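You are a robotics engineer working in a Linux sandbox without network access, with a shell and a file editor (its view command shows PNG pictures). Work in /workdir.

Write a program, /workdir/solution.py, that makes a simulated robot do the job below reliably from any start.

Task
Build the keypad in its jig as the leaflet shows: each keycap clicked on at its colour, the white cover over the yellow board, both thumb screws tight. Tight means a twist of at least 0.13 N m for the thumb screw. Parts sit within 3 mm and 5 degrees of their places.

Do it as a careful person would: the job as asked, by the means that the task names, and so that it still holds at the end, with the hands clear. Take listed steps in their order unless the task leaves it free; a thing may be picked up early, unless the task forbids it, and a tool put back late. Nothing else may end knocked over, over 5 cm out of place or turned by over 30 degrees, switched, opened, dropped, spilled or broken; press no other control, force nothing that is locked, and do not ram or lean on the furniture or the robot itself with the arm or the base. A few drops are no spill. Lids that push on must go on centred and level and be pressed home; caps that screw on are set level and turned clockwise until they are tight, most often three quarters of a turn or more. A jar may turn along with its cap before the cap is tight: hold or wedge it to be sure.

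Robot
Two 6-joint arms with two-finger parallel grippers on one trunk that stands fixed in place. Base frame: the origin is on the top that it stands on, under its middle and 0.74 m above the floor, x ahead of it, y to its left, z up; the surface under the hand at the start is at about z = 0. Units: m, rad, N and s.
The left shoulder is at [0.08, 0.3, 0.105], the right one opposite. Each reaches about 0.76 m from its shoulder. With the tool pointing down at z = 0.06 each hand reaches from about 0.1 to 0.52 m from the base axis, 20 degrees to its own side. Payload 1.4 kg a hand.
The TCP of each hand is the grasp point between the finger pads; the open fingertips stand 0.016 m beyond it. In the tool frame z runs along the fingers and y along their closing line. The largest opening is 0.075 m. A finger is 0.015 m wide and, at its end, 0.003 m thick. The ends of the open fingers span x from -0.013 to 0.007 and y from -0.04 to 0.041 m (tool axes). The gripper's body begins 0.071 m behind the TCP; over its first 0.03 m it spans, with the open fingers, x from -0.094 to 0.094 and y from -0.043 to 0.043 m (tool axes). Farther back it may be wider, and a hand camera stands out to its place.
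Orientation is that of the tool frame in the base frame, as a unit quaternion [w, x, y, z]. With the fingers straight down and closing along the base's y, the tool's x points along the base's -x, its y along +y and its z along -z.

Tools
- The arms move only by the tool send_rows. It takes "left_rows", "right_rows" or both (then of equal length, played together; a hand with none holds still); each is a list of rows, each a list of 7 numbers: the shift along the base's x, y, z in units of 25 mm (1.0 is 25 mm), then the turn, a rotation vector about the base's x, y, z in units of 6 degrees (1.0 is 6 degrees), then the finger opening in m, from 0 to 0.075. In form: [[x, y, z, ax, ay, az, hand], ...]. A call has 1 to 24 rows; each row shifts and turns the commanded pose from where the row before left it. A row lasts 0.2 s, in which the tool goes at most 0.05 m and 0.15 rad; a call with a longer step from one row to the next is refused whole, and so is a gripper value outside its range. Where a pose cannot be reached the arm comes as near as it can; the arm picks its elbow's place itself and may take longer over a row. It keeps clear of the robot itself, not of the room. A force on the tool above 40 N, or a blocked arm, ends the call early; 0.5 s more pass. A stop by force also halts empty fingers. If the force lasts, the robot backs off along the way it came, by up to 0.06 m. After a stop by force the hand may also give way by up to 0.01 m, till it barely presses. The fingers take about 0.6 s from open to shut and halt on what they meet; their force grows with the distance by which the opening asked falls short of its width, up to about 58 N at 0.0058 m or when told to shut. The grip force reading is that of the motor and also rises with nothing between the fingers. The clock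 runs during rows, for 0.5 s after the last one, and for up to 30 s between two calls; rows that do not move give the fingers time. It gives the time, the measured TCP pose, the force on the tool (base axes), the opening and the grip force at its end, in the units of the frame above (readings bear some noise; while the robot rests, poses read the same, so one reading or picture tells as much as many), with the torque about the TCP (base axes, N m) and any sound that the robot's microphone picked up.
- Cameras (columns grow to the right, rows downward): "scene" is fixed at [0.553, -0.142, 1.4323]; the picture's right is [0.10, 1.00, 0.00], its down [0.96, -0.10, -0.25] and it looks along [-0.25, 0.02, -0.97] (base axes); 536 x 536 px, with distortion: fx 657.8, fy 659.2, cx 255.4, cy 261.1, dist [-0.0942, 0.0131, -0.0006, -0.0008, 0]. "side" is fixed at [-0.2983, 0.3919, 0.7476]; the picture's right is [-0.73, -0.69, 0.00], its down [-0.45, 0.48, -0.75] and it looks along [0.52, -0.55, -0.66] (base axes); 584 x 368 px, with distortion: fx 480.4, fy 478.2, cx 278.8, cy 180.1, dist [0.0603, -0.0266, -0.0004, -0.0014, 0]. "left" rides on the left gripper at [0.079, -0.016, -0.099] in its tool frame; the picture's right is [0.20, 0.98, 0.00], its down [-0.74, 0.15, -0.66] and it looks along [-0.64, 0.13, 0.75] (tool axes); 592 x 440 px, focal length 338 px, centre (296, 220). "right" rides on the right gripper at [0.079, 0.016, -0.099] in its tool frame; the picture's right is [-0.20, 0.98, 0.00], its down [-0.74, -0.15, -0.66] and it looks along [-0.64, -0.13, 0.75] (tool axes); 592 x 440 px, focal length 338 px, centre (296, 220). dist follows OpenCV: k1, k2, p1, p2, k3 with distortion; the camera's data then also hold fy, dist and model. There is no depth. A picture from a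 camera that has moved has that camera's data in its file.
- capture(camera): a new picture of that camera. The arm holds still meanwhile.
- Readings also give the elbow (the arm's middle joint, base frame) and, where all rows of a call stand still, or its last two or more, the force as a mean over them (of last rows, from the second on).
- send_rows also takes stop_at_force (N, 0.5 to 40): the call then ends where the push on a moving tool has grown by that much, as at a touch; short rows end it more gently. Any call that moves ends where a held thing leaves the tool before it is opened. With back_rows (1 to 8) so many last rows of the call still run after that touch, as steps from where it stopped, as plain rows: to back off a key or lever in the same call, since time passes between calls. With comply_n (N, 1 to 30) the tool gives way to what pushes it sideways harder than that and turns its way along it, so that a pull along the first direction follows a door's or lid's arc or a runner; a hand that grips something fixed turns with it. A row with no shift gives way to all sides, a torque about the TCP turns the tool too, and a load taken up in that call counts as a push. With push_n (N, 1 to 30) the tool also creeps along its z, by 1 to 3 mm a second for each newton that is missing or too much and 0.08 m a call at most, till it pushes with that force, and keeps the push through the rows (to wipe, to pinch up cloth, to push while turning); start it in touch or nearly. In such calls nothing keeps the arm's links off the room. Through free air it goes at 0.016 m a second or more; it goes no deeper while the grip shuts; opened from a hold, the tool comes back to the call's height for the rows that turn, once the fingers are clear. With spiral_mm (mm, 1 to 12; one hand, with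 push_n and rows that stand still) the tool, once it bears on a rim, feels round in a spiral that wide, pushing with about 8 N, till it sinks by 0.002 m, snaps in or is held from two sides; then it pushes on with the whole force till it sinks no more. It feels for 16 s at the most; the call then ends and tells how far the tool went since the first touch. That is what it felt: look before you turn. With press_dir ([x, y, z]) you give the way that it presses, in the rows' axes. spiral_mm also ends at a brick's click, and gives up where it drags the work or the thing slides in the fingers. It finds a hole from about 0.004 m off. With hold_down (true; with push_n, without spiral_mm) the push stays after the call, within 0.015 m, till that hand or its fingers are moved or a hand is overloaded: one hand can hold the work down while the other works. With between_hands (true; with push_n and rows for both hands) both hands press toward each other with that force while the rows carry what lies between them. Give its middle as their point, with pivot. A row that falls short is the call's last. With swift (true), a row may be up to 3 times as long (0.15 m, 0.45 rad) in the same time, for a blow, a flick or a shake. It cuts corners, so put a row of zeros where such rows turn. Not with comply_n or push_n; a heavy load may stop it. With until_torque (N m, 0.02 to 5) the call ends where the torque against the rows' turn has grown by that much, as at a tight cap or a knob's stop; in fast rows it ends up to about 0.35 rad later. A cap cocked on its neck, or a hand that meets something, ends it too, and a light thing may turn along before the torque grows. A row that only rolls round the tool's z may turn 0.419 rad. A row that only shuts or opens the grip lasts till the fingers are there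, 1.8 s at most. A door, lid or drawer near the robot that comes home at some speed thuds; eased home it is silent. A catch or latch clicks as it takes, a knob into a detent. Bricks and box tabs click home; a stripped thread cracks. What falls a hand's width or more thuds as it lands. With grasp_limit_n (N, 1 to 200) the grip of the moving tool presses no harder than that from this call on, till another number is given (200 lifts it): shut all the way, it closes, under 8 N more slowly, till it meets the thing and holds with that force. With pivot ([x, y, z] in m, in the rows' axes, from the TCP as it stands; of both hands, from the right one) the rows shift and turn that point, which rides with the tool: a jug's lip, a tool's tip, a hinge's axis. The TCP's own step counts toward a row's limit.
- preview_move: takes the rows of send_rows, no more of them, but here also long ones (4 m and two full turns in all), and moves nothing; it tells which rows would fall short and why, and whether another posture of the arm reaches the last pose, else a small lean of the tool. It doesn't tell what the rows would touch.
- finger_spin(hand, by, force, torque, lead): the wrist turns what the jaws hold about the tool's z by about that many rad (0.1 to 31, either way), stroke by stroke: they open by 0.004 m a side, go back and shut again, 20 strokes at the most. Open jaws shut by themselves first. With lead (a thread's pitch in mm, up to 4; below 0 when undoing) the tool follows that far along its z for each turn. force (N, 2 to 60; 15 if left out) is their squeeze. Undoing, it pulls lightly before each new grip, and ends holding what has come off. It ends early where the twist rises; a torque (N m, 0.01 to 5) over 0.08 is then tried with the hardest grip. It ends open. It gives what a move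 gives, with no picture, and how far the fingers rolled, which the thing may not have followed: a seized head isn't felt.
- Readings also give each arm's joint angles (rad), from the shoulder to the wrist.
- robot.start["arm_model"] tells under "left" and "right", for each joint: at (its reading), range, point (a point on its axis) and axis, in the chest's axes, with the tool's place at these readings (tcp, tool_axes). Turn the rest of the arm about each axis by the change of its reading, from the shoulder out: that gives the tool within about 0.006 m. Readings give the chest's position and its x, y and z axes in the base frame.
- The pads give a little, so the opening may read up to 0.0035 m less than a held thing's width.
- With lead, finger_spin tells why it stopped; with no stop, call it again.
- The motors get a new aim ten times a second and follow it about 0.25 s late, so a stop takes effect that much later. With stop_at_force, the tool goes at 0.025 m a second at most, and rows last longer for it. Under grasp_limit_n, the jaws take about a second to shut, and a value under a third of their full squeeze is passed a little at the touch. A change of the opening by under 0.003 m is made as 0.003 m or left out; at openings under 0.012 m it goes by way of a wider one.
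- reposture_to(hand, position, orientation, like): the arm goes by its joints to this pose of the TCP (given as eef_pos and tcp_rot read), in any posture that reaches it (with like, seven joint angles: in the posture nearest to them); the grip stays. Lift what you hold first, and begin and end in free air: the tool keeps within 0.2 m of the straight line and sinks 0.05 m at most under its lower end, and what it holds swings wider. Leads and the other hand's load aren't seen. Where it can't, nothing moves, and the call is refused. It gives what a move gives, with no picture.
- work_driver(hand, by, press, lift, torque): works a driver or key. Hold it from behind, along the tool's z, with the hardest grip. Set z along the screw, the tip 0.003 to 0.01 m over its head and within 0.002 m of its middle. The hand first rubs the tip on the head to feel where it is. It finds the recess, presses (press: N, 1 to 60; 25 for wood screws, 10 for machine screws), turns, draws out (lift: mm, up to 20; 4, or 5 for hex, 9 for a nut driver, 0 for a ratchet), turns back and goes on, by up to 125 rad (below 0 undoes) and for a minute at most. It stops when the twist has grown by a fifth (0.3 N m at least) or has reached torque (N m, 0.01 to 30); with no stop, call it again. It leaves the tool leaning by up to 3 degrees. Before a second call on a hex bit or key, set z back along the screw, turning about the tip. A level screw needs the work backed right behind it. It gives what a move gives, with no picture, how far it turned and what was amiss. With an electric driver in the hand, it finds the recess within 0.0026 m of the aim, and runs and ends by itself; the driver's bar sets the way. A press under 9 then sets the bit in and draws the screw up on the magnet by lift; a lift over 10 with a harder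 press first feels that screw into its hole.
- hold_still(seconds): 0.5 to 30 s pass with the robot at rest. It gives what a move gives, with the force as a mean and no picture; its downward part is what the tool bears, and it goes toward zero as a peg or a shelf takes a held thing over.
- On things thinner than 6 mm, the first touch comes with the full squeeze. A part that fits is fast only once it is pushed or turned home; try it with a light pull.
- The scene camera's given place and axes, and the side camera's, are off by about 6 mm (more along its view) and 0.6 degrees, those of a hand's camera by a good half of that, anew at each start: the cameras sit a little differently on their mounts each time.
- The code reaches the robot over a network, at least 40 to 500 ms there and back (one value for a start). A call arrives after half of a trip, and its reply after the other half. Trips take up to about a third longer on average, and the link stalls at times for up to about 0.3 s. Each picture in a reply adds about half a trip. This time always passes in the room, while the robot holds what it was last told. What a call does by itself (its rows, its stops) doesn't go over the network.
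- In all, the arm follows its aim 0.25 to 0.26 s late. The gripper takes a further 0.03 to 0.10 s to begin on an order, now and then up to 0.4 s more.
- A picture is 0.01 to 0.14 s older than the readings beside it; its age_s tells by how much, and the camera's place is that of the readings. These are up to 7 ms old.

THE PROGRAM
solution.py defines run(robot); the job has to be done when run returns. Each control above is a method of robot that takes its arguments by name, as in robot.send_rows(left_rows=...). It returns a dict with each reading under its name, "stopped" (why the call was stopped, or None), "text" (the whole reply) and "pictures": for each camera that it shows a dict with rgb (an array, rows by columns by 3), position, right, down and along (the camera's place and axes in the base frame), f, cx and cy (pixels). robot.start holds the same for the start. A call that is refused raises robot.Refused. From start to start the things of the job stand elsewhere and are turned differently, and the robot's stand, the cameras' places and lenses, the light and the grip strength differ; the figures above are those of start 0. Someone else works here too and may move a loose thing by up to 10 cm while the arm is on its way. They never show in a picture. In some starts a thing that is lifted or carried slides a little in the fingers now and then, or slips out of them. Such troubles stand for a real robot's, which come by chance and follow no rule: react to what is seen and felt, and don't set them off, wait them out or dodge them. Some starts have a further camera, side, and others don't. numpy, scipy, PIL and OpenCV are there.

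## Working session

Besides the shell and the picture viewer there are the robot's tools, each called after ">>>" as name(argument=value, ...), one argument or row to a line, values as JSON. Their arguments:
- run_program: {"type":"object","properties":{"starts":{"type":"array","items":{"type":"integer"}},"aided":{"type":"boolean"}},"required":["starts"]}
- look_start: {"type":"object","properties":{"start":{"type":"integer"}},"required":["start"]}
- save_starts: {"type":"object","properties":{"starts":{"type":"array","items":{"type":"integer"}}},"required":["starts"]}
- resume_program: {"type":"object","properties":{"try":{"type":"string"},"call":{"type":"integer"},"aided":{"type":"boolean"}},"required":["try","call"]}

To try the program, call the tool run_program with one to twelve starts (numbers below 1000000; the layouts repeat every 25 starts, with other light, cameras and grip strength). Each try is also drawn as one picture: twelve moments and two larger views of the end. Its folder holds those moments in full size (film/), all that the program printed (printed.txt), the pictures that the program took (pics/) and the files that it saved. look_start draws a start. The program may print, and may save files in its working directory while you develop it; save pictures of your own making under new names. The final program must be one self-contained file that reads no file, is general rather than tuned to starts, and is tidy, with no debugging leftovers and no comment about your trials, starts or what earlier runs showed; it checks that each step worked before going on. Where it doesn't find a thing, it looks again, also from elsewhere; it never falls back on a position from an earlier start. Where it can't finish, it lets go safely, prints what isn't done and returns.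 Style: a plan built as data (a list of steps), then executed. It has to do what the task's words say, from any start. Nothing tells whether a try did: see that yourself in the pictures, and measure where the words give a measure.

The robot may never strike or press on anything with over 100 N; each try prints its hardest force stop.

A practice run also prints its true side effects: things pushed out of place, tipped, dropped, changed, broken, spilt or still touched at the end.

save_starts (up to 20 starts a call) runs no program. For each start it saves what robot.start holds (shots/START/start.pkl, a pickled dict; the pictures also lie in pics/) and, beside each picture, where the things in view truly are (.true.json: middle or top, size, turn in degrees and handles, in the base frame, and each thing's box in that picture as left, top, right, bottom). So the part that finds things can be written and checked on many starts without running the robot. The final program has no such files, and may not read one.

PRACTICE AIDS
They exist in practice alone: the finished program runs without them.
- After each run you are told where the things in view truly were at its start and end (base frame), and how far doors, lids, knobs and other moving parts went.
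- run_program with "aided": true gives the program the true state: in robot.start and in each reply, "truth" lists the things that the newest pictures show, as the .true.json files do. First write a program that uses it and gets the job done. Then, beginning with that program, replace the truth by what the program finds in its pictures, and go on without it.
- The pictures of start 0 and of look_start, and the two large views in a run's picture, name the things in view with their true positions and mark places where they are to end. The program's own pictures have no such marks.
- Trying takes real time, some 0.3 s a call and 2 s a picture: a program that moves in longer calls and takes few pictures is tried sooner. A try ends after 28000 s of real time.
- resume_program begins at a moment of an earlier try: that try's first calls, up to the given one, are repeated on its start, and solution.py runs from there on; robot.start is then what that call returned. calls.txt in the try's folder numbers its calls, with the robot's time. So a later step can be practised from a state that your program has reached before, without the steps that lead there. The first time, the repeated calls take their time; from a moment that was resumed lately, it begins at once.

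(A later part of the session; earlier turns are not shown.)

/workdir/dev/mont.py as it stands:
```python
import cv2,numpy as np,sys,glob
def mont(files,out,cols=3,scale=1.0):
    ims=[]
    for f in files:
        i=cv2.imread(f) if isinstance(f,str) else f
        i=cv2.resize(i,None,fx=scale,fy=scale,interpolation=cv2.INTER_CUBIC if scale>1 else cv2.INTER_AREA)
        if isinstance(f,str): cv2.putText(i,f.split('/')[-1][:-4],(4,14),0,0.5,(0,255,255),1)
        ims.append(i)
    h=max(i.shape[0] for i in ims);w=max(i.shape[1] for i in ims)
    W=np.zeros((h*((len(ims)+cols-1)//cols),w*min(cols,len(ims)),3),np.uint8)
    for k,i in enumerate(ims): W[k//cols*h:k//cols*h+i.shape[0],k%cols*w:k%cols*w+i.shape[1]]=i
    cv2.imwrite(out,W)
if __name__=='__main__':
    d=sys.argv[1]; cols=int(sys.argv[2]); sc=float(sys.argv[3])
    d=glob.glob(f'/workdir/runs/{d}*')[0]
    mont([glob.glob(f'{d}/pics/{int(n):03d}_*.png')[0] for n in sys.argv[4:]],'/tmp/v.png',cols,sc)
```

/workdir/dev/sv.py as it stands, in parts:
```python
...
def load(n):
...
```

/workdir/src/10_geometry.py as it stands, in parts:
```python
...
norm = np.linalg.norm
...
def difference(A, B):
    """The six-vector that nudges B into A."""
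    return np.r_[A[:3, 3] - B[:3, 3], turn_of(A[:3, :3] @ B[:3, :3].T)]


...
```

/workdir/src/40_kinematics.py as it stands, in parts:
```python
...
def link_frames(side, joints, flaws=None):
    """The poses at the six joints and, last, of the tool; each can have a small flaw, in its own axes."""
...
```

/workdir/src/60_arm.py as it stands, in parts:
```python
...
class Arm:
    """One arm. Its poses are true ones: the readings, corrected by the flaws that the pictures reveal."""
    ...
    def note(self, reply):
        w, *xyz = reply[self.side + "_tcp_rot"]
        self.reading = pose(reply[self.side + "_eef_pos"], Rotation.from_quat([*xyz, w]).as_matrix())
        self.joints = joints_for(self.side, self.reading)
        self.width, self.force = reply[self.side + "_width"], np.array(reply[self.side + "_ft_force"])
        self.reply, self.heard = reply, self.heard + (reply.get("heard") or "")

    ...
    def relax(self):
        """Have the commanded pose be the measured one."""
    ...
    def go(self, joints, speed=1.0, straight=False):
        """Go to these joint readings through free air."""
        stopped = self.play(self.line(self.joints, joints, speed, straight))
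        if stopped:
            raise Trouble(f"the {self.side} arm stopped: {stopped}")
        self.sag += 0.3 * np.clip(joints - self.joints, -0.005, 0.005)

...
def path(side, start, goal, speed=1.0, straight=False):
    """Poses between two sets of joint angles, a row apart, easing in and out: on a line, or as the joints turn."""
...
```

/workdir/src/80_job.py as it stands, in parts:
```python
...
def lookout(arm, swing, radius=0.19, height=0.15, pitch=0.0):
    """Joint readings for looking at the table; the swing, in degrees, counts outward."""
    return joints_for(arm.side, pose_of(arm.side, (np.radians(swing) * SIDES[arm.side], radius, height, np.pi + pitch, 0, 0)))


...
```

```bash
cd /workdir; cat dev/debug.py dev/trace.py dev/run1.py dev/lg.sh dev/ed.py dev/base.py dev/mk.sh
```

```text
# ---- dev only
import pickle as _pk, time as _time, os as _os
np.set_printoptions(precision=1,suppress=True,linewidth=200)
DBG=dict(n=0,calls=0)
def fmt(T): return f'[{T[0,3]*1e3:.1f} {T[1,3]*1e3:.1f} {T[2,3]*1e3:.1f} yaw {np.degrees(heading(T)):.1f} tilt {np.degrees(tilt(T)):.1f}]'
def six(d): return f'{d[:3]*1e3}{np.degrees(d[3:])}'
def dbg_draw(view,shape,T,others,label):
    if not hasattr(view,'dbg'):
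        view.dbg=cv2.resize((255*(view.rgb/255)**0.8).astype(np.uint8)[:,:,::-1],None,fx=2,fy=2,interpolation=cv2.INTER_CUBIC); view.lines=0
    o=Outline(view,shape,T,others,most=1500)
    if len(o.points):
        at,n,off,al=o.search(T,2)
        for p,f,a in zip(at,off,al):
            q=(p+0.5)*2-0.5; cv2.circle(view.dbg,(int(q[0]*16),int(q[1]*16)),14,(0,255,0) if a>0 and abs(f)<1 else (255,0,255),-1,cv2.LINE_AA,4)
    view.lines+=1; cv2.putText(view.dbg,label,(5,26*view.lines),0,0.8,(0,0,255),2)
    _os.makedirs('dbg',exist_ok=True); cv2.imwrite(f'dbg/{getattr(view,"n",0):03d}.jpg',view.dbg)
_match=World.match
def _m(self,view,thing,T,cov):
    f=_match(self,view,thing,T,cov)
    if not DBG.get('quiet'): dbg_draw(view,thing.kind.shape,f.T,self.scene(view,thing),f'{getattr(view,"n",0)} {thing.kind.name} {f.score:.2f} {f.count}')
    return f
World.match=_m
for _c in (Arm,FixedCamera):
    def _wrap(f):
        def g(self):
            v=f(self); v.n=DBG['calls']; return v
        return g
    _c.capture=_wrap(_c.capture)
class Spy:
    def __init__(s,r): s.r=r; s.start=r.start; s.Refused=r.Refused; s.truth=r.start.get('truth')
    def __getattr__(s,k):
        def f(**kw):
            o=getattr(s.r,k)(**kw); DBG['calls']+=1; s.truth=o.get('truth',s.truth); s.last=o
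            if k!='capture':
                extra={x:o[x] for x in o if not x.startswith(('left_','right_','chest','left joints','right joints')) and x not in('clock','text','truth','pictures','stops so far') and not x.startswith('stopped in') and o[x] is not None}
                if extra: print('   call',DBG['calls'],k,extra)
            return o
        return f
import io as _io
class _P(_pk.Pickler):
    def persistent_id(s,o):
        if isinstance(o,Spy): return 'robot'
        if isinstance(o,Kind): return 'K:'+o.name
        if isinstance(o,type) and globals().get(o.__name__) is o and o.__module__==__name__: return 'C:'+o.__name__
class _U(_pk.Unpickler):
    def persistent_load(s,p):
        if p=='robot': return s.robot
        if p[:2]=='C:': return globals()[p[2:]]
        return {k.name:k for k in list(globals().values())+list(CAPS.values()) if isinstance(k,Kind)}[p[2:]]
def save_ck(obj):
    with open(f'ck{DBG["calls"]:04d}.pkl','wb') as f: _P(f).dump(obj)
    print('CK',DBG['calls'])
def load_ck(robot,run,call):
    import glob
    u=_U(open(glob.glob(f'/workdir/runs/{run}*/ck{call:04d}.pkl')[0],'rb')); u.robot=Spy(robot); DBG['calls']=call
    return u.load()
REC=[]
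_play=Arm.play
def _p(self,poses,still=1,**o):
    q0,a0=self.joints,self.aim; r=_play(self,poses,still,**o)
    REC.append(dict(side=self.side,q0=q0,a0=a0,q=self.joints,aim=self.aim,F=self.force,M=np.array(self.reply[self.side+'_wrist_torque']),o=o,n=len(poses),call=DBG['calls'],want=getattr(self,'_want',None))); self._want=None
    with open('rec.pkl','wb') as f: _pk.dump(REC,f)
    return r
Arm.play=_p
_cmd=Arm.line
def _c2(self,a,j,*r,**k): self._want=j; return _cmd(self,a,j,*r,**k)
Arm.line=_c2
# ---- dev only: tracing of the job
def log(*a):
    with open('log.txt','a') as f: print(f'{DBG["calls"]:4d}',*a,file=f)
def _spy_get(s,k):
    def f(**kw):
        try: o=getattr(s.r,k)(**kw)
        except s.Refused as e: DBG['calls']+=1; log('   REFUSED',k,e); raise
        DBG['calls']+=1; s.last=o
        if k=='capture': s.truth=o.get('truth')
        if k=='preview_move':
            if 'every row' not in o['text']: log('   preview',o['text'][:300].replace('\n',' / '))
        elif k!='capture':
            DBG['clock']=o['clock']
            extra={x:o[x] for x in o if not x.startswith(('left_','right_','chest','left joints','right joints')) and x not in('clock','text','truth','pictures','stops so far') and not x.startswith('stopped in') and o[x] is not None}
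            if extra: log('   call',k,extra)
        return o
    return f
Spy.__getattr__=_spy_get
def _wrapm(cls,name,before=None,after=None):
    f=getattr(cls,name)
    def g(self,*a,**k):
        if before: before(self,*a,**k)
        r=f(self,*a,**k)
        if after: after(self,r,*a,**k)
        return r
    g.__name__=name; setattr(cls,name,g)
SC=[]
def _oa(self,r,view,thing,*a,**k):
    if r.sought: SC.append(f'{thing.kind.name[:5]}{"*" if thing.holder else ""} {r.score:.2f}')
_wrapm(World,'observe',None,_oa); _wrapm(World,'observe_held',None,_oa)
def _true(job,thing):
    tr=job.robot.truth
    if not tr: return
    tr=tr['things'] if isinstance(tr,dict) else tr
    key={'case':'keypad case','board':'keypad board','cover':'keypad cover'}.get(thing.kind.name,thing.kind.name)
    c=[t for t in tr if key in t['name']]
    if not c: return
    t=min(c,key=lambda t:norm(np.array(t['centre'])-thing.place[:3,3]))
    y=np.radians(t['yaw']); y=y if thing.kind.round or abs(wrap(y-heading(thing.place)))<1.6 else y+np.pi
    T=flat(*t['centre'][:2],y,t['centre'][2]-t['size'][2]/2)
    return (T@flat(-0.0065,0) if thing.kind is CASE else T),t['tilt']
def _off(job):
    t=DBG.get('thing'); s=DBG.get('site'); P=job.place(s)
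    return six(difference(t.place,P@flat(0,0,heading(t.place)-heading(P) if t.kind.round else 0)))
def _la(self,r,arm,*a,**k):
    t=DBG.get('thing'); s=DBG.get('site'); x=''
    if t is not None and s is not None:
        x='off '+_off(self)
        if s.base is not JIG and self.world.of(s.base):
            a,b=_true(self,t),_true(self,self.world.of(s.base)[0])
            if a and b: x+=f' TRUE {(a[0][:3,3]-(b[0]@s.at)[:3,3])*1e3} tilt {a[1]},{b[1]}'
    elif t is not None:
        a=_true(self,t); x=fmt(t.place)+(f' TRUE {fmt(a[0])} {a[1]}' if a else '')
    log('   look',' '.join(SC),x); SC.clear()
_wrapm(Job,'look',lambda s,*a,**k:SC.clear(),_la)
def _pb(self,thing,grasp):
    DBG['thing']=thing; DBG['site']=None
    log(' pick',thing.kind.name,fmt(thing.T),grasp.room.arm.side,f'cost {grasp.cost:.1f} lean {np.degrees(np.arcsin(grasp.T[2,0])):.0f}')
def _pa(self,r,thing,grasp): log('   grip',six(difference(thing.grip,inverse(inverse(thing.T)@grasp.T))),thing.holder.width)
_wrapm(Job,'pick',_pb,_pa)
def _qb(self,thing,site,grasp):
    DBG['thing']=thing; DBG['site']=site; log(' put',thing.kind.name,fmt(self.place(site)),site.ledge,f'cost {grasp.cost:.1f} tool x {grasp.T[:3,0].round(2).tolist()}')
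_wrapm(Job,'put',_qb)
_wrapm(Job,'seated',lambda s,t,site: log('   contact',_off(s),t.holder.force),lambda s,r,t,site: log('   SEATED' if r else '   MISSED',t.kind.name,site.ledge))
_wrapm(Arm,'lower',None,lambda s,r,a,b,*x: r or log('   lowered',six(difference(s.T,b)),s.force))
def _tb(self,kind,site):
    DBG['site']=site; DBG['thing']=min(self.world.of(kind),key=lambda t:norm(t.T[:3,3]-self.place(site)[:3,3]))
_wrapm(Job,'tighten',_tb)
_wrapm(Arm,'spin',lambda s,a: log('   spin from',(s.T[:3,3]-DBG['thing'].T[:3,3])*1e3,f'{s.side} by {a:.2f} q6 {s.joints[5]:.2f}'),lambda s,r,a: log('   spin to',(s.T[:3,3]-DBG['thing'].T[:3,3])*1e3,s.width,f'q6 {s.joints[5]:.2f}'))
_wrapm(Job,'take_stock',None,lambda s,r,v: log('STOCK missing',[k.name for k in s.missing()],*[f'\n      {t.kind.name} {fmt(t.T)}' for t in s.world.things if not t.fitted]))
_wrapm(Job,'seek',lambda s,*a: DBG.update(quiet=True),lambda s,*a: DBG.update(quiet=False))
_wrapm(World,'forget',lambda s,t: DBG.get('quiet') or log('   forget',t.kind.name))
_wrapm(Room,'route',None,lambda s,r,*a,**k: (r is None or len(r)>3) and log('   route',r and len(r)))
_ge=gland_evidence
def gland_evidence(*a):
    r=_ge(*a); log('   gland',round(r,3)); return r
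def run(robot):
    import traceback,resource
    job=Job(Spy(robot)); first=0
    RES=None
    if RES: job,first=load_ck(robot,*RES)
    for n,(name,skill,args) in list(enumerate(PLAN))[first:]:
        t0=_time.process_time(); log('STEP',name); DBG['quiet']=n==0; done=False; troubles=0
        try:
            for k in range(16):
                try:
                    done=getattr(job,skill.__name__)(*args)
                    if done: break
                except Trouble as e:
                    log('TROUBLE',e); troubles+=1
                    if troubles>3: break
                    job.recover()
        except Exception as e: log(traceback.format_exc())
        if not done: print('FAILED',name); break
        with open(f'ck{DBG["calls"]:04d}.pkl','wb') as f: _P(f).dump((job,n+1))
        log('CK',f'cpu {_time.process_time()-t0:.0f} clock {DBG["clock"]}')
    print('calls',DBG['calls'],'cpu',int(_time.process_time()),'MB',resource.getrusage(0).ru_maxrss//1000)
#!/bin/bash
# usage: lg.sh RUNDIR from to  -> log lines between those call numbers, shortened
awk -v a=$2 -v b=$3 '$1+0>=a && $1+0<=b && $1 ~ /^[0-9]+$/' /workdir/runs/$1/log.txt | sed -E "s/stopped in row ([0-9]+) \((left|right) hand\): /r\1 /; s/the force on the tool changed by as much as was asked; the commanded pose now lies on the row's line, as far along as the tool got/FORCE/; s/call send_rows //; s/ +/ /g" | cut -c1-${4:-230}
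def sub(f,a,b,n=1):
    f=f if '/' in f else __import__('glob').glob(f'/workdir/src/{f}*')[0]
    s=open(f).read(); assert s.count(a)>=1,(f,a); assert n==0 or s.count(a)==n,(f,a,s.count(a)); open(f,'w').write(s.replace(a,b))
def between(f,a,b,new):
    f=f if '/' in f else __import__('glob').glob(f'/workdir/src/{f}*')[0]
    s=open(f).read(); i=s.index(a); j=s.index(b,i) if b else len(s); open(f,'w').write(s[:i]+new+s[j:])
import glob,json,pickle,sys,os
for _f in sorted(glob.glob('/workdir/src/*.py')):
    exec(compile(open(_f).read(),_f,'exec'))
from mont import mont
np.set_printoptions(precision=2,suppress=True,linewidth=170)
def loadpic(f):
    j=json.load(open(f[:-4]+'.json')); j['rgb']=cv2.imread(f)[:,:,::-1].copy(); return j
def draw(view,items,scale=2,gamma=1.0,crop=None):
    im=(255*(view.rgb/255)**gamma).astype(np.uint8)[:,:,::-1]
    im=cv2.resize(im,None,fx=scale,fy=scale,interpolation=cv2.INTER_CUBIC)
    for it in items:
        sh,T=it[:2]; o=Outline(view,sh,T,*it[2:],most=2000)
        if len(o.points)==0: continue
        at,n,off,al=o.search(T,2)
        for p,f,a in zip(at,off,al):
            q=(p+0.5)*scale-0.5
            cv2.circle(im,(int(q[0]*16),int(q[1]*16)),int(7*scale),(0,255,0) if a>0 and abs(f)<1 else (255,0,255),-1,cv2.LINE_AA,4)
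    if crop: im=im[int(crop[1]*scale):int(crop[3]*scale),int(crop[0]*scale):int(crop[2]*scale)]
    return im
#!/bin/bash
# usage: mk.sh body.py  -> solution.py from the src parts plus a body
cd /workdir; cat src/[0-8]*.py "$@" > solution.py; python3 -m py_compile solution.py
```

```bash
cd /workdir; dev/lg.sh 025_start5 200 300 200
```

```text
 203 look jig 0.52 case 0.47 board 0.56 screw 0.96 thumb 0.67 black 1.00 black 1.00 orang 0.91 [330.5 -74.3 -0.1 yaw -0.0 tilt 0.0] TRUE [331.0 -75.0 0.0 yaw -157.0 tilt 0.0] 0
 204 lowered [-0.4 -0.4 -0. ][-0. -0. 0.1] [ 0.2 -0.9 0.2]
 207 look orang* 1.00 jig 0.50 case 0.39 board 0.60 screw 0.97 thumb 0.68 black 1.00 black 1.00 [330.7 -74.8 41.1 yaw -0.0 tilt 0.2] TRUE [331.0 -76.0 41.0 yaw -157.0 tilt 0.0] 1
 207 grip [ 1.1 -0.3 -0.2][-0. 0.1 0. ] 0.0134
 207 put orange keycap [321.8 99.4 31.8 yaw -90.2 tilt 0.0] 0.0048 cost 0.3 tool x [-0.7, 0.71, -0.0]
 212 look orang* 0.75 jig 0.84 case 0.73 board 0.79 off [-1.8 -0.4 24.4][0. 0. 0.] TRUE [-1.5 -1. 25.4] tilt 1,0
 214 look orang* 0.55 jig 0.80 case 0.82 board 0.77 off [ 1.1 -2.4 8.2][-0. -0. 0.] TRUE [ 0.5 -3. 9.4] tilt 0,0
 216 look orang* 0.67 jig 0.82 case 0.83 board 0.75 off [-0.5 -1. 7.5][0. 0.1 0. ] TRUE [-0.5 -2. 8.4] tilt 0,0
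 217 {'stopped': "r14 FORCE", 'heard': 'snap'}
 218 contact [-0.6 0.2 -1. ][0. 0.1 0. ] [0.2 0.8 1.3]
 218 SEATED orange keycap 0.0048
 220 CK cpu 2 clock 329.3
 220 STEP click on a orange keycap
 220 pick orange keycap [75.5 -168.8 -0.0 yaw 0.0 tilt 0.0] right cost 0.5 lean 10
 225 look orang 0.86 [75.4 -169.8 -0.0 yaw -0.0 tilt 0.0] TRUE [79.0 -171.0 0.0 yaw 112.0 tilt 0.0] 0
 226 lowered [-1.9 -0.9 -1.4][-0.4 -0.6 -0.5] [-0.2 0.1 1.3]
 230 look orang* 1.00 [74.2 -170.7 41.9 yaw 0.5 tilt 0.5] TRUE [77.0 -172.0 42.0 yaw 112.0 tilt 0.0] 0
 230 grip [-3.2 0.7 -2.1][-0.5 -0.1 -0.4] 0.0137
 230 put orange keycap [346.7 99.6 31.9 yaw -90.2 tilt 0.0] 0.0048 cost 2.1 tool x [0.95, -0.26, 0.18]
 233 look orang* 0.88 jig 0.78 case 0.81 board 0.85 off [-2. 0.8 23.3][ 0.8 0.1 -0. ] TRUE [-1.5 -1. 26.4] tilt 1,0
 235 look orang* 0.69 jig 0.79 case 0.75 board 0.81 off [-3. -0.8 2.5][0.2 0.3 0. ] TRUE [-1.5 -2. 5.4] tilt 0,0
 237 look orang* 0.80 jig 0.78 case 0.70 board 0.81 off [-1.6 -1.4 5.3][ 0.3 0.1 -0. ] TRUE [-0.5 -3. 8.4] tilt 1,0
 239 look orang* 0.87 jig 0.76 case 0.76 board 0.81 off [-1.1 -1.2 5.9][ 0.3 -0. -0. ] TRUE [ 0.5 -2. 9.4] tilt 1,0
 240 {'stopped': "r19 FORCE"}
 241 contact [ 0.8 -0.2 -1.7][ 0.4 -1. 0. ] [0.8 3.5 5.1]
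 241 MISSED orange keycap 0.0048
 243 look orang* 0.63 jig 0.75 case 0.69 board 0.73 off [ 0.6 -1.1 7.3][-0.3 -0.1 -0. ] TRUE [-1.5 0. 5.4] tilt 1,0
 244 {'stopped': "r15 FORCE"}
 245 contact [ 2.1 -0.5 3.7][-0.1 -1.1 0. ] [0.2 0.4 1.6]
 245 MISSED orange keycap 0.0048
 247 look orang* 0.55 jig 0.74 case 0.68 board 0.77 off [ 0.7 -1.1 6.3][-0.4 -0.2 -0. ] TRUE [-0.5 0. 3.4] tilt 1,0
 248 {'stopped': "r15 FORCE"}
 249 contact [ 1.9 -0.6 5.2][-0.7 -1.9 0. ] [1.4 1.1 0.8]
 249 MISSED orange keycap 0.0048
 251 look orang* 0.64 jig 0.74 case 0.64 board 0.72 off [ 2.9 -1.3 8.1][-0.2 -0.3 0. ] TRUE [ 0.5 -1. 5.4] tilt 1,0
 253 look orang* 0.00 orang* 0.00 orang* 0.00 jig 0.74 case 0.66 board 0.75 off [ 1.3 -0.5 6.1][-0.2 -0.1 -0. ] TRUE [-0.5 0. 3.4] tilt 0,0
 254 {'stopped': "r15 FORCE"}
 255 contact [ 3.2 -1.6 4.1][-0.3 -1.5 0. ] [0.2 0.9 0.9]
 255 MISSED orange keycap 0.0048
 257 look orang* 0.59 jig 0.74 case 0.73 board 0.73 off [-0.2 0.7 9.1][ 0.1 -0.2 0. ] TRUE [-2.5 2. 6.4] tilt 1,0
 258 {'stopped': "r15 FORCE"}
 259 contact [ 1.7 -1.4 5. ][-0.3 -1. 0. ] [-0.6 -0.3 0.9]
 259 MISSED orange keycap 0.0048
 261 look orang* 0.58 jig 0.72 case 0.70 board 0.74 off [ 0.7 -0.9 8.5][-0.2 0.2 0. ] TRUE [-0.5 0. 5.4] tilt 0,0
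 262 {'stopped': "r15 FORCE"}
 263 contact [ 1.6 -0.9 5.5][-0.3 -1.7 0. ] [-0.1 1.8 0.7]
 263 MISSED orange keycap 0.0048
 265 look orang* 0.57 jig 0.74 case 0.70 board 0.75 off [0.1 0.7 8.7][ 0. -0.1 0. ] TRUE [-1.5 2. 6.4] tilt 1,0
 266 {'stopped': "r15 FORCE"}
 267 contact [ 1.2 -0.7 4.4][ 0.1 -0.9 0. ] [-0.4 -1.3 0.7]
 267 MISSED orange keycap 0.0048
 269 look orang* 0.63 jig 0.74 case 0.72 board 0.78 off [ 0.5 -0.5 9.1][-0. 0.1 0. ] TRUE [-0.5 1. 6.4] tilt 0,0
 270 {'stopped': "r17 FORCE"}
 271 contact [ 0.5 -1.2 5.1][-0.8 -2.4 0. ] [-0.2 0.7 2. ]
 271 MISSED orange keycap 0.0048
 273 look orang* 0.62 jig 0.75 case 0.74 board 0.78 off [-0.1 0.8 8.6][ 0.1 -0.1 0. ] TRUE [-0.5 2. 6.4] tilt 1,0
 274 {'stopped': "r14 FORCE"}
 275 contact [ 2.2 -1.1 4.3][-0.2 -0.6 0. ] [-0.9 0. 0.9]
 275 MISSED orange keycap 0.0048
 277 look orang* 0.60 jig 0.79 case 0.63 board 0.73 off [ 0.1 -0.3 8. ][-0.2 -0.1 -0. ] TRUE [-0.5 0. 5.4] tilt 1,0
 278 {'stopped': "r18 FORCE"}
 279 contact [ 1.4 -2. 5.4][ 0.2 -2.1 0. ] [0.3 1.1 1.3]
 279 MISSED orange keycap 0.0048
 281 look orang* 0.60 jig 0.77 case 0.73 board 0.78 off [0.3 0.7 8.4][ 0.2 0.1 -0. ] TRUE [-0.5 2. 6.4] tilt 1,0
 282 {'stopped': "r14 FORCE"}
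 283 contact [ 1.4 -1. 4.5][-0.1 -1.4 0. ] [-0.1 0.6 0.7]
 283 MISSED orange keycap 0.0048
 285 look orang* 0.62 jig 0.76 case 0.71 board 0.72 off [0.4 0.6 7.7][ 0.1 0. -0. ] TRUE [-0.5 2. 5.4] tilt 1,0
 286 {'stopped': "r15 FORCE"}
 287 contact [ 1.3 -1. 4.9][-0.5 -1.6 0. ] [-0.9 0.1 0.9]
 287 MISSED orange keycap 0.0048
 289 look orang* 0.56 jig 0.75 case 0.76 board 0.76 off [ 0.4 -0.2 7.6][-0.1 -0.1 -0. ] TRUE [-0.5 1. 5.4] tilt 1,0
 290 {'stopped': "r17 FORCE"}
 291 contact [ 1.1 -1.4 4.8][ 0.5 -1.2 0. ] [0.2 0.4 1.4]
 291 MISSED orange keycap 0.0048
 291 TROUBLE the orange keycap does not go home
 292 put orange keycap [347.8 100.1 31.9 yaw -90.2 tilt 0.0] 0.0048 cost 3.5 tool x [-0.69, 0.7, 0.18]
 298 look orang* 0.89 jig 0.99 case 0.78 board 0.85 off [-0.6 0.6 26. ][-0.2 -0.5 0. ] TRUE [ 0.5 -1. 23.4] tilt 1,0
 300 look orang* 0.68 jig 1.00 case 0.80 board 0.88 off [-2.2 0.2 7.4][-0.3 0. -0. ] TRUE [-1.5 -2. 4.4] tilt 1,0
```

```bash
cd /workdir; dev/lg.sh 025_start5 301 306 200; echo ...;  dev/lg.sh 025_start5 372 440 200
```

```text
 302 look orang* 0.94 jig 1.00 case 0.78 board 0.85 off [1.8 1.2 8.3][-0.1 -0.6 0. ] TRUE [2.5 0. 5.4] tilt 1,0
 304 look orang* 0.51 jig 0.99 case 0.73 board 0.88 off [-0.1 0.4 5.6][-0.3 -0.1 -0. ] TRUE [-0.5 -1. 2.4] tilt 2,0
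 305 {'heard': 'snap'}
 305 lowered [-2.5 1.2 15.4][ 2.3 1.4 -0.3] [ 2.1 -2.5 15.2]
 306 contact [-2.9 2.5 2.2][2.7 1.5 0. ] [1.7 0.7 4.5]
 306 SEATED orange keycap 0.0048
...
 374 look thumb* 0.52 [530.9 -88.0 31.9 yaw 0.0 tilt 0.3] TRUE [530.0 -89.0 30.0 yaw -168.0 tilt 0.0] 1
 374 grip [-1.3 -0.8 -0.8][ 0.3 -0.2 -0.5] 0.0163
 374 route 5
 374 put thumb screw [336.2 228.0 36.6 yaw -90.6 tilt 0.0] 0.0065 cost 0.3 tool x [-0.23, -0.78, -0.58]
 374 route 5
 381 look thumb* 0.77 jig 0.59 cover 0.94 case 0.97 off [-1.7 1.4 19.6][-0.6 0.5 0. ] TRUE [-2. 0. 20.] tilt 2,0
 383 look thumb* 0.65 jig 0.75 cover 0.95 case 0.82 off [1.8 0.3 9.2][-0.6 0.3 0. ] TRUE [ 1. -2. 10.] tilt 1,0
 384 lowered [-0.3 2.3 7.5][ 0.7 -0.4 0.5] [0.3 0.4 7.5]
 385 contact [ 0.1 2.9 -0.7][ 0.8 -0.5 0. ] [-0.3 0.9 2.2]
 385 SEATED thumb screw 0.0065
 388 look jig 0.78 cover 0.92 case 1.00 thumb 0.63 off [ 1.4 3.3 -0. ][-0. 0. 0.] TRUE [0. 0. 1.] tilt 0,0
 388 pick thumb screw [336.8 230.6 36.6 yaw 45.1 tilt 0.0] left cost 0.1 lean -0
 393 look jig 0.76 cover 0.99 case 0.71 thumb 0.83 [336.2 228.1 36.8 yaw 45.1 tilt 0.1] TRUE [335.0 226.0 37.0 yaw -122.0 tilt 0.0] 0
 394 lowered [ 0.3 -0.1 -0.9][0. 0.1 0.3] [0. 0.1 0.5]
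 397 look thumb* 0.45 thumb* 0.46 thumb* 0.50 jig 0.72 cover 0.08 case 0.00 [337.0 229.1 62.0 yaw 45.0 tilt 0.8] TRUE [337.0 228.0 61.0 yaw -122.0 tilt 0.0] 1
 398 {'stopped': "r7 FORCE"}
 401 TROUBLE the thumb screw is not seen in the fingers
 401 pick thumb screw [336.1 230.8 47.3 yaw 45.1 tilt 0.0] left cost 0.0 lean 0
 404 look jig 0.76 cover 0.48 case 0.36 thumb 0.58 [335.9 230.0 46.9 yaw 45.1 tilt 0.1] TRUE [335.0 228.0 47.0 yaw -122.0 tilt 0.0] 2
 405 lowered [-0.1 0.6 -0.5][0.2 0. 0.2] [-0.5 -0.4 0.7]
 408 look thumb* 0.44 thumb* 0.44 thumb* 0.48 jig 0.66 cover 0.05 case 0.00 [337.5 232.2 71.1 yaw 45.2 tilt 0.7] TRUE [337.0 231.0 70.0 yaw -122.0 tilt 0.0] 3
 409 {'stopped': "r10 FORCE"}
 412 TROUBLE the thumb screw is not seen in the fingers
 412 pick thumb screw [337.2 231.1 47.6 yaw 45.0 tilt 0.0] left cost 0.0 lean 0
 415 look jig 0.69 cover 0.06 case 0.38 thumb 0.58 [337.4 231.7 47.3 yaw 45.0 tilt 0.1] TRUE [337.0 230.0 47.0 yaw -122.0 tilt 0.0] 2
 416 lowered [ 0.3 -0.7 -0.4][-0. -0.1 0. ] [-0.6 1. 1.1]
 419 look thumb* 0.45 thumb* 0.50 thumb* 0.42 jig 0.63 cover 0.05 case 0.00 [338.2 233.6 71.7 yaw 45.1 tilt 0.6] TRUE [338.0 232.0 70.0 yaw -122.0 tilt 0.0] 3
 420 {'stopped': "r10 FORCE"}
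 423 TROUBLE the thumb screw is not seen in the fingers
 423 pick thumb screw [337.1 232.9 47.5 yaw 45.1 tilt 0.0] left cost 0.0 lean 0
 426 look jig 0.72 cover 0.14 case 0.30 thumb 0.59 [337.2 232.9 47.2 yaw 45.1 tilt 0.1] TRUE [336.0 231.0 47.0 yaw -122.0 tilt 0.0] 2
 427 lowered [ 1.1 -0.8 -0.3][ 0.1 -0.1 -0.1] [-0.4 -0.2 0.3]
 430 look thumb* 0.45 thumb* 0.43 thumb* 0.44 jig 0.64 cover 0.07 case 0.00 [337.9 235.3 71.7 yaw 45.3 tilt 0.6] TRUE [338.0 234.0 70.0 yaw -122.0 tilt 0.0] 3
 431 {'stopped': "r11 FORCE"}
 434 TROUBLE the thumb screw is not seen in the fingers
```

```bash
cd /workdir; dev/lg.sh 025_start13 300 445 210 | grep -v '^ *[0-9]* *\(CK\|route\)' | head -120
```

```text
 303 look black* 1.00 screw 0.97 thumb 0.60 [435.7 -204.4 41.5 yaw -0.1 tilt 0.4] TRUE [440.0 -208.0 42.0 yaw -58.0 tilt 0.0] 0
 303 grip [-2.1 0. -1.6][ 0. -0.3 0. ] 0.0136
 303 put black keycap [334.9 122.9 31.9 yaw -89.1 tilt 0.0] 0.0048 cost 2.2 tool x [0.26, -0.91, -0.34]
 306 look black* 0.59 jig 0.99 case 0.60 board 0.83 off [ 1.9 1.9 24.2][ 0.1 -0.4 -0. ] TRUE [ 2.5 -1. 26.4] tilt 1,0
 308 look black* 0.96 jig 1.00 case 0.70 board 0.85 off [-2. -2.5 4.2][-0.2 0.2 -0. ] TRUE [-24.5 -0. 0.4] tilt 0,0
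 310 look black* 0.85 jig 1.00 case 0.65 board 0.87 off [-0.7 -0.4 6.5][ 0. -0. 0.] TRUE [-24.5 -0. 0.4] tilt 0,0
 311 {'stopped': "r19 FORCE"}
 312 contact [-1.3 2.9 1.5][ 1.8 0. -0. ] [-0.7 -1.9 0. ]
 312 MISSED black keycap 0.0048
 314 look black* 0.87 jig 0.97 case 0.68 board 0.80 off [-0.9 0.1 6.8][ 0. 0.2 -0. ] TRUE [-1.5 2. 5.4] tilt 0,0
 315 {'stopped': "r20 FORCE", 'heard': 'snap'}
 316 contact [-0.9 -0.6 1.8][ 0.6 -0.5 -0. ] [1.3 2. 0.5]
 316 SEATED black keycap 0.0048
 318 STEP put on the cover
 318 pick cover [452.8 435.6 0.0 yaw -11.4 tilt 0.0] left cost 0.4 lean -10
 323 look cover 0.00 [452.8 435.6 0.0 yaw -11.4 tilt 0.0] TRUE [493.0 475.0 -0.5 yaw -10.0 tilt 0.0] 0
 323 forget cover
 323 TROUBLE the cover is not where it was
 354 STOCK missing [] 
 354 pick cover [476.5 483.1 0.0 yaw -9.6 tilt 0.0] left cost 0.4 lean -10
 357 look cover 0.98 [478.1 485.4 0.0 yaw -9.8 tilt 0.0] TRUE [493.0 475.0 -0.5 yaw -10.0 tilt 0.0] 0
 359 look cover 0.97 [478.4 487.2 0.1 yaw -9.7 tilt 0.0] TRUE [493.0 475.0 -0.5 yaw -10.0 tilt 0.0] 0
 360 lowered [1.2 0.8 0.7][-0. -0.3 -0.1] [0.9 0.8 0.4]
 363 look cover* 0.74 [478.5 488.2 40.5 yaw -9.8 tilt 0.5] TRUE [493.0 477.0 40.5 yaw -10.0 tilt 0.0] 0
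 363 grip [ 3.6 -4.4 0.2][-0.1 0.2 -0.2] 0.0556
 363 put cover [322.1 175.9 19.9 yaw -89.2 tilt 0.1] 0.0066 cost 0.1 tool x [-0.01, 0.98, -0.18]
 370 look cover* 0.69 jig 1.00 off [-1.7 4.2 34.9][ 0.9 0.4 -0.2] TRUE [ 0. 0.5 31. ] tilt 1,0
 372 look cover* 0.86 jig 1.00 off [-0.8 0.9 8. ][ 0.3 0.6 -0.1] TRUE [ 0. -1.5 5. ] tilt 1,0
 373 {'stopped': "r9 FORCE"}
 374 contact [-0.7 1.7 3. ][0.5 0.4 0. ] [-1.2 1. 0.3]
 375 look cover* 0.97 jig 0.98 off [-0.4 0.9 2.2][ 0.3 0.5 -0. ] TRUE [ 1. -0.5 -1. ] tilt 0,0
 375 SEATED cover 0.0066
 378 look jig 0.85 cover 1.00 off [0. 0.6 1.3][ 0.1 0. -0.1] TRUE [ 1. -0.5 -1. ] tilt 0,0
 378 STEP put in the first thumb screw
 378 pick thumb screw [400.7 -55.2 4.0 yaw -73.8 tilt 0.0] left cost 1.1 lean -10
 381 look screw 0.00 thumb 0.09 thumb 0.00 [400.7 -55.2 4.0 yaw -73.8 tilt 0.0] TRUE [409.0 -61.0 4.0 yaw -75.0 tilt 0.0] 0
 381 forget thumb screw
 381 TROUBLE the thumb screw is not where it was
 408 STOCK missing [] 
 408 pick thumb screw [269.8 315.2 -0.0 yaw 0.0 tilt 0.0] left cost 0.3 lean -0
 411 look jig 0.77 cover 0.81 case 0.69 thumb 0.31 [269.8 315.2 -0.0 yaw 0.0 tilt 0.0] TRUE [409.0 -61.0 4.0 yaw -75.0 tilt 0.0] 0
 411 forget thumb screw
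 411 TROUBLE the thumb screw is not where it was
 438 STOCK missing [] 
 438 pick thumb screw [401.1 -56.5 4.0 yaw -73.8 tilt 0.0] left cost 1.2 lean -10
 442 REFUSED send_rows row 1 steps farther than a row can; nothing moved
 442 Traceback (most recent call last):
```

```bash
cd /workdir/dev; cat > /tmp/a30.py <<'EOF'
import sys; sys.path.insert(0,'/workdir/dev')
from base import *
R=[]
for f in sorted(glob.glob('/workdir/runs/02[45]_*/rec.pkl')):
    for r in pickle.load(open(f,'rb')):
        if r['want'] is not None and not r['o']:
            r['run']=f.split('/')[-2]; R.append(r)
print(len(R))
q3=np.array([r['want'][2] for r in R])
E=np.array([difference(link_frames(r['side'],r['q'])[-1],link_frames(r['side'],r['want'])[-1]) for r in R])
e=norm(E[:,:3],axis=1)*1e3; a=np.degrees(norm(E[:,3:],axis=1))
for lo,hi in zip([0.3,.4,.5,.6,.7,.8,1,1.3,1.6,2,2.4],[.4,.5,.6,.7,.8,1,1.3,1.6,2,2.4,3.1]):
    m=(q3>=lo)&(q3<hi)
    if m.any(): print(lo,hi,m.sum(),'pos med/max',np.median(e[m]).round(1),e[m].max().round(1),'ang',np.median(a[m]).round(2),a[m].max().round(2))
for i in np.argsort(-e)[:22]:
    r=R[i]; print(r['run'],r['call'],r['side'],'n',r['n'],'want',r['want'],'err',(E[i,:3]*1e3).round(1),np.degrees(E[i,3:]).round(1),'q0[2]',r['q0'][2].round(2))
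EOF
python3 /tmp/a30.py
```

```text
1711
0.4 0.5 6 pos med/max 11.0 63.2 ang 2.29 14.16
0.5 0.6 10 pos med/max 2.0 3.4 ang 0.29 0.54
0.6 0.7 23 pos med/max 2.3 15.2 ang 0.28 3.32
0.7 0.8 18 pos med/max 2.4 4.6 ang 0.59 1.01
0.8 1 52 pos med/max 1.9 8.5 ang 0.28 1.81
1 1.3 84 pos med/max 1.7 5.7 ang 0.25 1.01
1.3 1.6 613 pos med/max 1.0 4.7 ang 0.15 1.18
1.6 2 800 pos med/max 1.5 6.2 ang 0.42 1.33
2 2.4 102 pos med/max 1.7 4.8 ang 0.34 1.08
2.4 3.1 3 pos med/max 2.3 2.7 ang 0.31 0.69
025_start13 441 left n 20 want [-0.83  0.94  0.43  1.49  0.01 -0.05] err [ 39.9 -48.3   8. ] [-11.   -8.8   0.9] q0[2] 1.98
025_start13 382 left n 3 want [-0.83  1.03  0.43  1.39  0.01 -0.06] err [ 13.6 -16.4   1.9] [-3.8 -3.4  0.2] q0[2] 0.58
025_start8 315 left n 3 want [-0.65  1.02  0.45  1.47 -0.1  -0.66] err [ 12.6 -10.9   2.2] [-2.5 -3.3 -0.1] q0[2] 0.62
025_start13 365 left n 3 want [0.4  0.8  0.65 1.42 0.11 0.59] err [14.4  4.8 -1. ] [ 1.3 -3.   0. ] q0[2] 1.03
025_start13 125 left n 3 want [-1.54  0.59  0.95  1.5   0.03  0.57] err [ 0.4 -7.7  3.7] [-1.8 -0.1 -0.2] q0[2] 1.26
025_start3 382 left n 10 want [ 0.55  0.98  0.62  1.43  0.01 -0.07] err [ 3.7 -2.9  4.1] [-0.  -0.7 -0.2] q0[2] 1.98
025_start3 547 left n 8 want [ 0.06  0.17  1.78  1.26  0.01 -1.05] err [ 5.1 -3.3 -1. ] [-0.  -0.2  0.1] q0[2] 1.98
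025_start8 180 left n 11 want [-0.33  0.25  1.7   1.13 -0.   -0.61] err [4.7 3.8 0.9] [ 0.3 -0.6 -0.5] q0[2] 1.46
025_start3 176 right n 9 want [1.34 0.31 1.7  1.16 0.03 0.03] err [-1.6  5.5  0.7] [ 0.3  0.3 -0. ] q0[2] 1.48
025_start8 231 left n 18 want [-0.94  0.6   1.26  1.22  0.01  0.35] err [-4.7 -3.   1.1] [-0.2  0.3  0.1] q0[2] 1.98
025_start3 219 left n 19 want [-1.28  0.59  1.3   1.31  0.03 -0.04] err [-4.7 -0.5 -2.5] [-0.3  0.5 -0.3] q0[2] 1.98
025_start5 234 right n 3 want [ 1.1   0.79  1.    1.25  0.13 -1.79] err [-2.9 -1.  -4.4] [ 0.3  0.4 -0.2] q0[2] 0.96
025_start5 379 right n 10 want [ 1.06  1.    0.42  1.06 -0.18 -0.2 ] err [-3.   3.7 -2.1] [-0.   0.5 -0. ] q0[2] 1.42
025_start3 411 right n 7 want [0.12 0.52 1.15 1.48 0.   0.  ] err [ 1.7  4.1 -2.1] [0.3 0.2 0.4] q0[2] 1.98
025_start8 25 left n 17 want [-0.76 -0.27  2.29  1.07  0.    0.62] err [-1.8 -3.7 -2.5] [-0.5  1.   0. ] q0[2] 1.98
025_start8 36 left n 20 want [-0.64  0.34  1.41  1.39 -0.   -1.91] err [ 0.4  4.3 -2. ] [0.6 0.2 0. ] q0[2] 1.12
025_start5 392 left n 10 want [-0.25  0.26  1.67  1.25  0.    0.05] err [-0.4 -4.6  0.1] [-0.5  0.1 -0.7] q0[2] 1.98
025_start5 190 right n 4 want [1.01 0.91 0.72 1.2  0.19 0.71] err [2.9 1.7 3.2] [ 0.8 -0.6  0. ] q0[2] 0.61
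025_start8 249 left n 13 want [-1.01  0.77  0.99  1.33  0.01 -1.29] err [-2.8 -1.4 -3.3] [-0.1  0.2 -0.2] q0[2] 1.67
025_start5 344 left n 11 want [0.35 0.84 0.87 1.29 0.02 0.19] err [ 2.9  2.4 -2.2] [ 0.2 -0.6 -0.4] q0[2] 1.99
025_start13 307 right n 3 want [ 0.94  0.9   0.74  1.26 -0.28 -0.93] err [-0.7 -3.4 -2.6] [-0.2  0.2 -0.1] q0[2] 0.6
025_start5 224 right n 8 want [ 1.14 -0.28  2.34  1.17 -0.15  0.59] err [-2.   1.1 -3.7] [-0.8 -0.4  0. ] q0[2] 2.0
```

```bash
cd /workdir/dev; cat > /tmp/a31.py <<'EOF'
import sys; sys.path.insert(0,'/workdir/dev')
from base import *
np.set_printoptions(precision=3)
for run,calls in (('025_start13',(124,125,126,127,128,364,365,366,367,380,382,383,384,441)),('025_start8',(314,315,316,317)),('025_start3',(382,383,384,385,386))):
    for r in pickle.load(open(f'/workdir/runs/{run}/rec.pkl','rb')):
        if r['call'] in calls: print(run[-7:],r['call'],r['side'][0],r['n'],'aim',r['aim'],'q-aim',((r['q']-r['aim'])*1e3).round(0),'F',r['F'],'M',r['M'])
EOF
python3 /tmp/a31.py; grep -n -B1 -A1 '^ *44[01]' /workdir/runs/025_start13/calls.txt | cut -c1-200 | head; python3 - <<'EOF'
import pickle
s=pickle.load(open('/workdir/shots/13/start.pkl','rb'))
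for j in s['arm_model']['left']['joints'] if 'joints' in s['arm_model']['left'] else [s['arm_model']['left']]: print(j)
EOF
```

```text
start13 125 l 3 aim [-1.538  0.581  0.947  1.506  0.029  0.572] q-aim [ -0.  12. -25. -19.  -0.   2.] F [ 0.3  3.  -1.8] M [-0.07 -0.01 -0.05]
start13 126 l 15 aim [-0.207  0.157  1.54   1.336  0.012  0.041] q-aim [ 0.  4. -2.  6.  5. 12.] F [ 0.9  0.  -0.7] M [ 0.01  0.01 -0.03]
start13 127 l 3 aim [-0.21   0.173  1.802  1.067  0.027  0.04 ] q-aim [ -1. -11.   0.  12.  -9.   7.] F [-0.5  1.5  0.1] M [ 0.01  0.03 -0.02]
start13 365 l 3 aim [0.4   0.807 0.653 1.433 0.106 0.575] q-aim [ -1.  -5.  13. -80.   4.   8.] F [-3.8 -1.6 -2.3] M [ 0.1  -0.15 -0.01]
start13 366 l 9 aim [ 0.604 -0.221  1.953  1.419 -0.013  0.585] q-aim [ -2.   5. -11.   2.  21.  19.] F [1.1 0.3 0.5] M [-0.01 -0.01 -0.04]
start13 367 l 5 aim [ 0.605 -0.224  2.055  1.305 -0.014  1.059] q-aim [ 3.  3. -3.  2. 17.  0.] F [ 0.9  0.1 -0.8] M [-0.02 -0.01  0.04]
start13 380 l 8 aim [-0.834  1.007  0.53   1.331 -0.001 -0.068] q-aim [ -0. -30.  52. -34.   9.  11.] F [-1.8  2.9 -0.3] M [-0.01 -0.01 -0.01]
start13 382 l 3 aim [-0.835  1.033  0.428  1.404  0.003 -0.068] q-aim [  -0.  -20.   39. -118.    4.    6.] F [-1.8  3.2 -1.5] M [-0.2  -0.14 -0.03]
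start13 384 l 12 aim [-1.433 -0.272  1.958  1.463 -0.012 -0.   ] q-aim [ -4.   2.  -2.  -4.   8. -14.] F [ 0.6 -0.7  0.1] M [-0.01  0.02  0.03]
start13 441 l 20 aim [-0.834  0.947  0.429  1.494  0.022 -0.064] q-aim [   1.   23.  -31. -247.   -1.   -8.] F [ 0.2 -0.2 -2.2] M [-0.53 -0.52  0.01]
_start8 314 l 5 aim [-0.652  0.963  0.625  1.355 -0.099 -0.664] q-aim [-2. -2. -5. -3.  1.  0.] F [-3.7  2.7 -1. ] M [-0.01 -0.03  0.01]
_start8 315 l 3 aim [-0.654  1.021  0.446  1.473 -0.098 -0.666] q-aim [ -3. -14.  22. -86.  -0.   1.] F [-2.8  1.6 -1.6] M [-0.12 -0.18 -0.01]
_start8 317 l 2 aim [-0.653  0.97   0.602  1.364 -0.103 -0.652] q-aim [ -1.  11. -24.  20.   3.  -8.] F [ 1.9 -2.5  1.1] M [ 0.02  0.04 -0.02]
_start3 382 l 10 aim [ 0.541  0.983  0.615  1.43   0.021 -0.076] q-aim [ -2.  -4. -14.  12.  -2.   6.] F [-0.4  0.3  0.6] M [-0.03  0.02  0.01]
_start3 384 l 2 aim [ 0.546  0.954  0.671  1.409  0.004 -0.061] q-aim [  0.  16. -35.  21.   7.  -7.] F [-0.4 -0.7 -1. ] M [-0.06  0.01  0.03]
_start3 386 l 4 aim [ 0.544  0.92   0.622  1.493  0.011 -0.068] q-aim [-0.  6. -0. -7.  1. -1.] F [0.1 1.5 0. ] M [ 0.01 -0.03 -0.02]
439-439 585.1 s preview_move
440:440 586.3 s send_rows
441:441 591.2 s send_rows
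{'at': [0.00471, 0.42726, 0.0, 1.35839, 1.34757, 1.56155, 0.01344], 'range': [[-2.58309, 3.01942], [-1.53589, 2.05949], [0.0, 0.0], [0.03491, 3.05433], [-1.53589, 1.53589], [0.03491, 3.10669], [-2.05949, 2.05949]], 'point': [[0.06, 0.3, -0.0409], [0.08, 0.2999, 0.0], [0.08, 0.2999, 0.0], [0.1894, 0.2994, 0.2403], [0.4416, 0.2982, 0.2467], [0.4817, 0.298, 0.173], [0.4425, 0.2979, 0.1374]], 'axis': [[0.0, 0.0, -1.0], [0.0048, 1.0, 0.0], [0.0, 0.0, 0.0], [0.0048, 1.0, 0.0], [0.0048, 1.0, 0.0], [1.0, -0.0048, 0.0084], [-0.0083, 0.0094, 0.9999]], 'slides': [False, False, False, False, False, False, False], 'tcp': [0.3996, 0.2962, 0.006], 'tool_axes': [[-0.9999, -0.0087, -0.0083], [-0.0086, 0.9999, -0.0094], [0.0083, -0.0094, -0.9999]]}
```

```bash
cd /workdir; cat > /tmp/e1.py <<'EOF'
def run(robot):
    np.set_printoptions(precision=3,suppress=True,linewidth=200)
    arm=Arm(robot,'left'); arm.opening=0.03
    home=lookout(arm,0); arm.go(home)
    first=True
    for q in ([0.3,0.947,0.429,1.494,0.02,-0.06],[0.3,0.807,0.653,1.433,0.1,0.57],[0.3,0.95,0.55,1.2,0.,0.],[0.3,0.70,0.85,1.48,0.,0.],[-0.834,0.947,0.429,1.494,0.02,-0.06]):
        q=np.array(q); arm.sag[:]=0
        arm.go(q)
        print('want',q,'z',link_frames('left',q)[-1][2,3].round(3))
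        for k in range(3):
            r=arm.reply
            print('  err',((arm.joints-q)*1e3).round(0),'J',np.array(r['left_joint angles']),r['left_ft_force'],r['left_wrist_torque'],r['clock'])
            if first: print(r['text'][:200]); first=False
            if k<2: arm.note(robot.hold_still(seconds=1.0))
        arm.relax(); arm.go(home)
EOF
dev/mk.sh /tmp/e1.py
```

```text
(no output)
```

>>> run_program(
  starts=[13],
  aided=true,
)

```text
start 13: the program ran to its end; ended at 51 s after 25 calls; force stops 1, the hardest at 40 N; side effects: none; picture: runs/026_start13/film.png
truly, at the start (base frame, m): grey keypad case middle [0.219, 0.215, 0.016], turned -78.0 degrees; yellow keypad board middle [0.182, 0.496, 0.019], turned -67.0 degrees; white keypad cover middle [0.468, 0.428, 0.011], turned -12.0 degrees; red keycap middle [0.115, -0.081, 0.008], turned -154.0 degrees; red keycap middle [0.357, -0.03, 0.008], turned -70.0 degrees; green keycap middle [0.251, -0.014, 0.008], turned 179.0 degrees; green keycap middle [0.19, -0.039, 0.008], turned -88.0 degrees; blue keycap middle [0.25, -0.209, 0.008], turned -177.0 degrees; blue keycap middle [0.335, -0.143, 0.008], turned -85.0 degrees; orange keycap middle [0.212, -0.003, 0.008], turned 60.0 degrees; orange keycap middle [0.239, -0.262, 0.008], turned -51.0 degrees; black keycap middle [0.291, -0.085, 0.008], turned -56.0 degrees; black keycap middle [0.438, -0.207, 0.008], turned -58.0 degrees; thumb screw middle [0.409, -0.061, 0.017], turned -75.0 degrees; thumb screw middle [0.421, -0.104, 0.017], turned -75.0 degrees; screw block middle [0.415, -0.082, 0.007], turned -75.0 degrees
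truly, at the end (base frame, m): grey keypad case middle [0.219, 0.215, 0.016], turned -78.0 degrees; yellow keypad board middle [0.182, 0.496, 0.019], turned -67.0 degrees; white keypad cover middle [0.468, 0.428, 0.011], turned -12.0 degrees; red keycap middle [0.115, -0.081, 0.008], turned -154.0 degrees; red keycap middle [0.357, -0.03, 0.008], turned -70.0 degrees; green keycap middle [0.251, -0.014, 0.008], turned 179.0 degrees; green keycap middle [0.19, -0.039, 0.008], turned -88.0 degrees; blue keycap middle [0.25, -0.209, 0.008], turned -177.0 degrees; blue keycap middle [0.335, -0.143, 0.008], turned -85.0 degrees; orange keycap middle [0.212, -0.003, 0.008], turned 60.0 degrees; orange keycap middle [0.239, -0.262, 0.008], turned -51.0 degrees; black keycap middle [0.291, -0.085, 0.008], turned -56.0 degrees; black keycap middle [0.438, -0.207, 0.008], turned -58.0 degrees; thumb screw middle [0.409, -0.061, 0.017], turned -75.0 degrees; thumb screw middle [0.421, -0.104, 0.017], turned -75.0 degrees; screw block middle [0.415, -0.082, 0.007], turned -75.0 degrees
0.947  0.429  1.494  0.02  -0.06 ] z 0.122
  err [   2.    2.   -7. -178.    1.   -2.] J [-0.302  0.949  0.     0.421  1.318  1.55   0.061] [-3.2, -1.0, -2.9] [0.18, -0.46, 0.01] 4.9
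clock: 4.9
left_eef_pos: [0.5668, 0.4514, 0.131]
left_tcp_rot: [0.225, -0.174, 0.959, 0.017]
left_ft_force: [-3.2, -1.0, -2.9]
left_wrist_torque: [0.18, -0.46, 0.01]
left_width: 0.0304
left_gripper_fo
  err [   2.    5.   -2. -290.    1.   -2.] J [-0.302  0.951  0.     0.429  1.203  1.55   0.063] [-3.8, -0.9, -4.0] [0.22, -0.79, -0.02] 6.6
  err [   3.   18.   94. -276.    5.   -1.] J [-0.302  0.97   0.     0.515  1.223  1.548  0.061] [-17.9, -4.7, -10.9] [-0.01, -0.03, 0.02] 7.8
want [0.3   0.807 0.653 1.433 0.1   0.57 ] z 0.131
  err [  16.   19. -104. -100.   42.    7.] J [-0.316  0.824  0.     0.555  1.33   1.429 -0.576] [-3.8, -1.5, -2.3] [0.12, -0.28, 0.05] 13.5
  err [  15.   13.  -85. -130.   42.    8.] J [-0.314  0.826  0.     0.555  1.311  1.429 -0.578] [-3.2, -1.7, -1.9] [0.12, -0.34, 0.03] 15.1
  err [  16.   15.  -89. -128.   42.    8.] J [-0.314  0.827  0.     0.555  1.311  1.429 -0.578] [-3.9, -1.3, -2.2] [0.1, -0.33, -0.01] 16.7
want [0.3  0.95 0.55 1.2  0.   0.  ] z 0.1
  err [  1. -19.  40. -38.   2.  10.] J [-0.3    0.929  0.     0.593  1.159  1.569 -0.01 ] [-2.9, -1.3, -1.1] [0.0, 0.02, -0.02] 23.7
  err [  1. -15.  28. -22.   1.  10.] J [-0.3    0.932  0.     0.581  1.175  1.569 -0.01 ] [-4.6, -1.7, -0.5] [-0.01, -0.03, 0.03] 25.3
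  err [  1. -14.  26. -21.   1.  10.] J [-0.3    0.934  0.     0.581  1.175  1.569 -0.01 ] [-3.4, -1.4, -1.8] [0.01, -0.01, -0.03] 26.9
want [0.3  0.7  0.85 1.48 0.   0.  ] z 0.128
  err [  2.  -8.  25. -84.  -3.   4.] J [-0.302  0.691  0.     0.874  1.396  1.573 -0.005] [-4.7, -0.7, -1.8] [0.11, -0.16, 0.01] 33.2
  err [  3.  -7.  19. -83.  -2.   5.] J [-0.302  0.691  0.     0.871  1.396  1.573 -0.005] [-3.3, -2.3, -2.3] [0.06, -0.21, 0.04] 34.9
  err [  3.  -7.  18. -82.  -2.   5.] J [-0.302  0.693  0.     0.871  1.396  1.573 -0.005] [-2.8, -0.9, -1.3] [0.1, -0.16, 0.03] 36.5
want [-0.834  0.947  0.429  1.494  0.02  -0.06 ] z 0.122
  err [   1.   -9.    3. -192.    4.    2.] J [0.834 0.937 0.    0.435 1.3   1.548 0.058] [-2.2, 3.3, -1.8] [-0.39, -0.4, -0.05] 43.2
  err [   0.  -10.   11. -210.    3.    2.] J [0.834 0.939 0.    0.436 1.286 1.548 0.058] [-2.1, 3.0, -2.6] [-0.41, -0.42, -0.01] 44.8
  err [   0.   -7.    6. -208.    3.    2.] J [0.834 0.939 0.    0.435 1.285 1.548 0.058] [-1.7, 2.7, -2.7] [-0.43, -0.42, 0.01] 46.4
```

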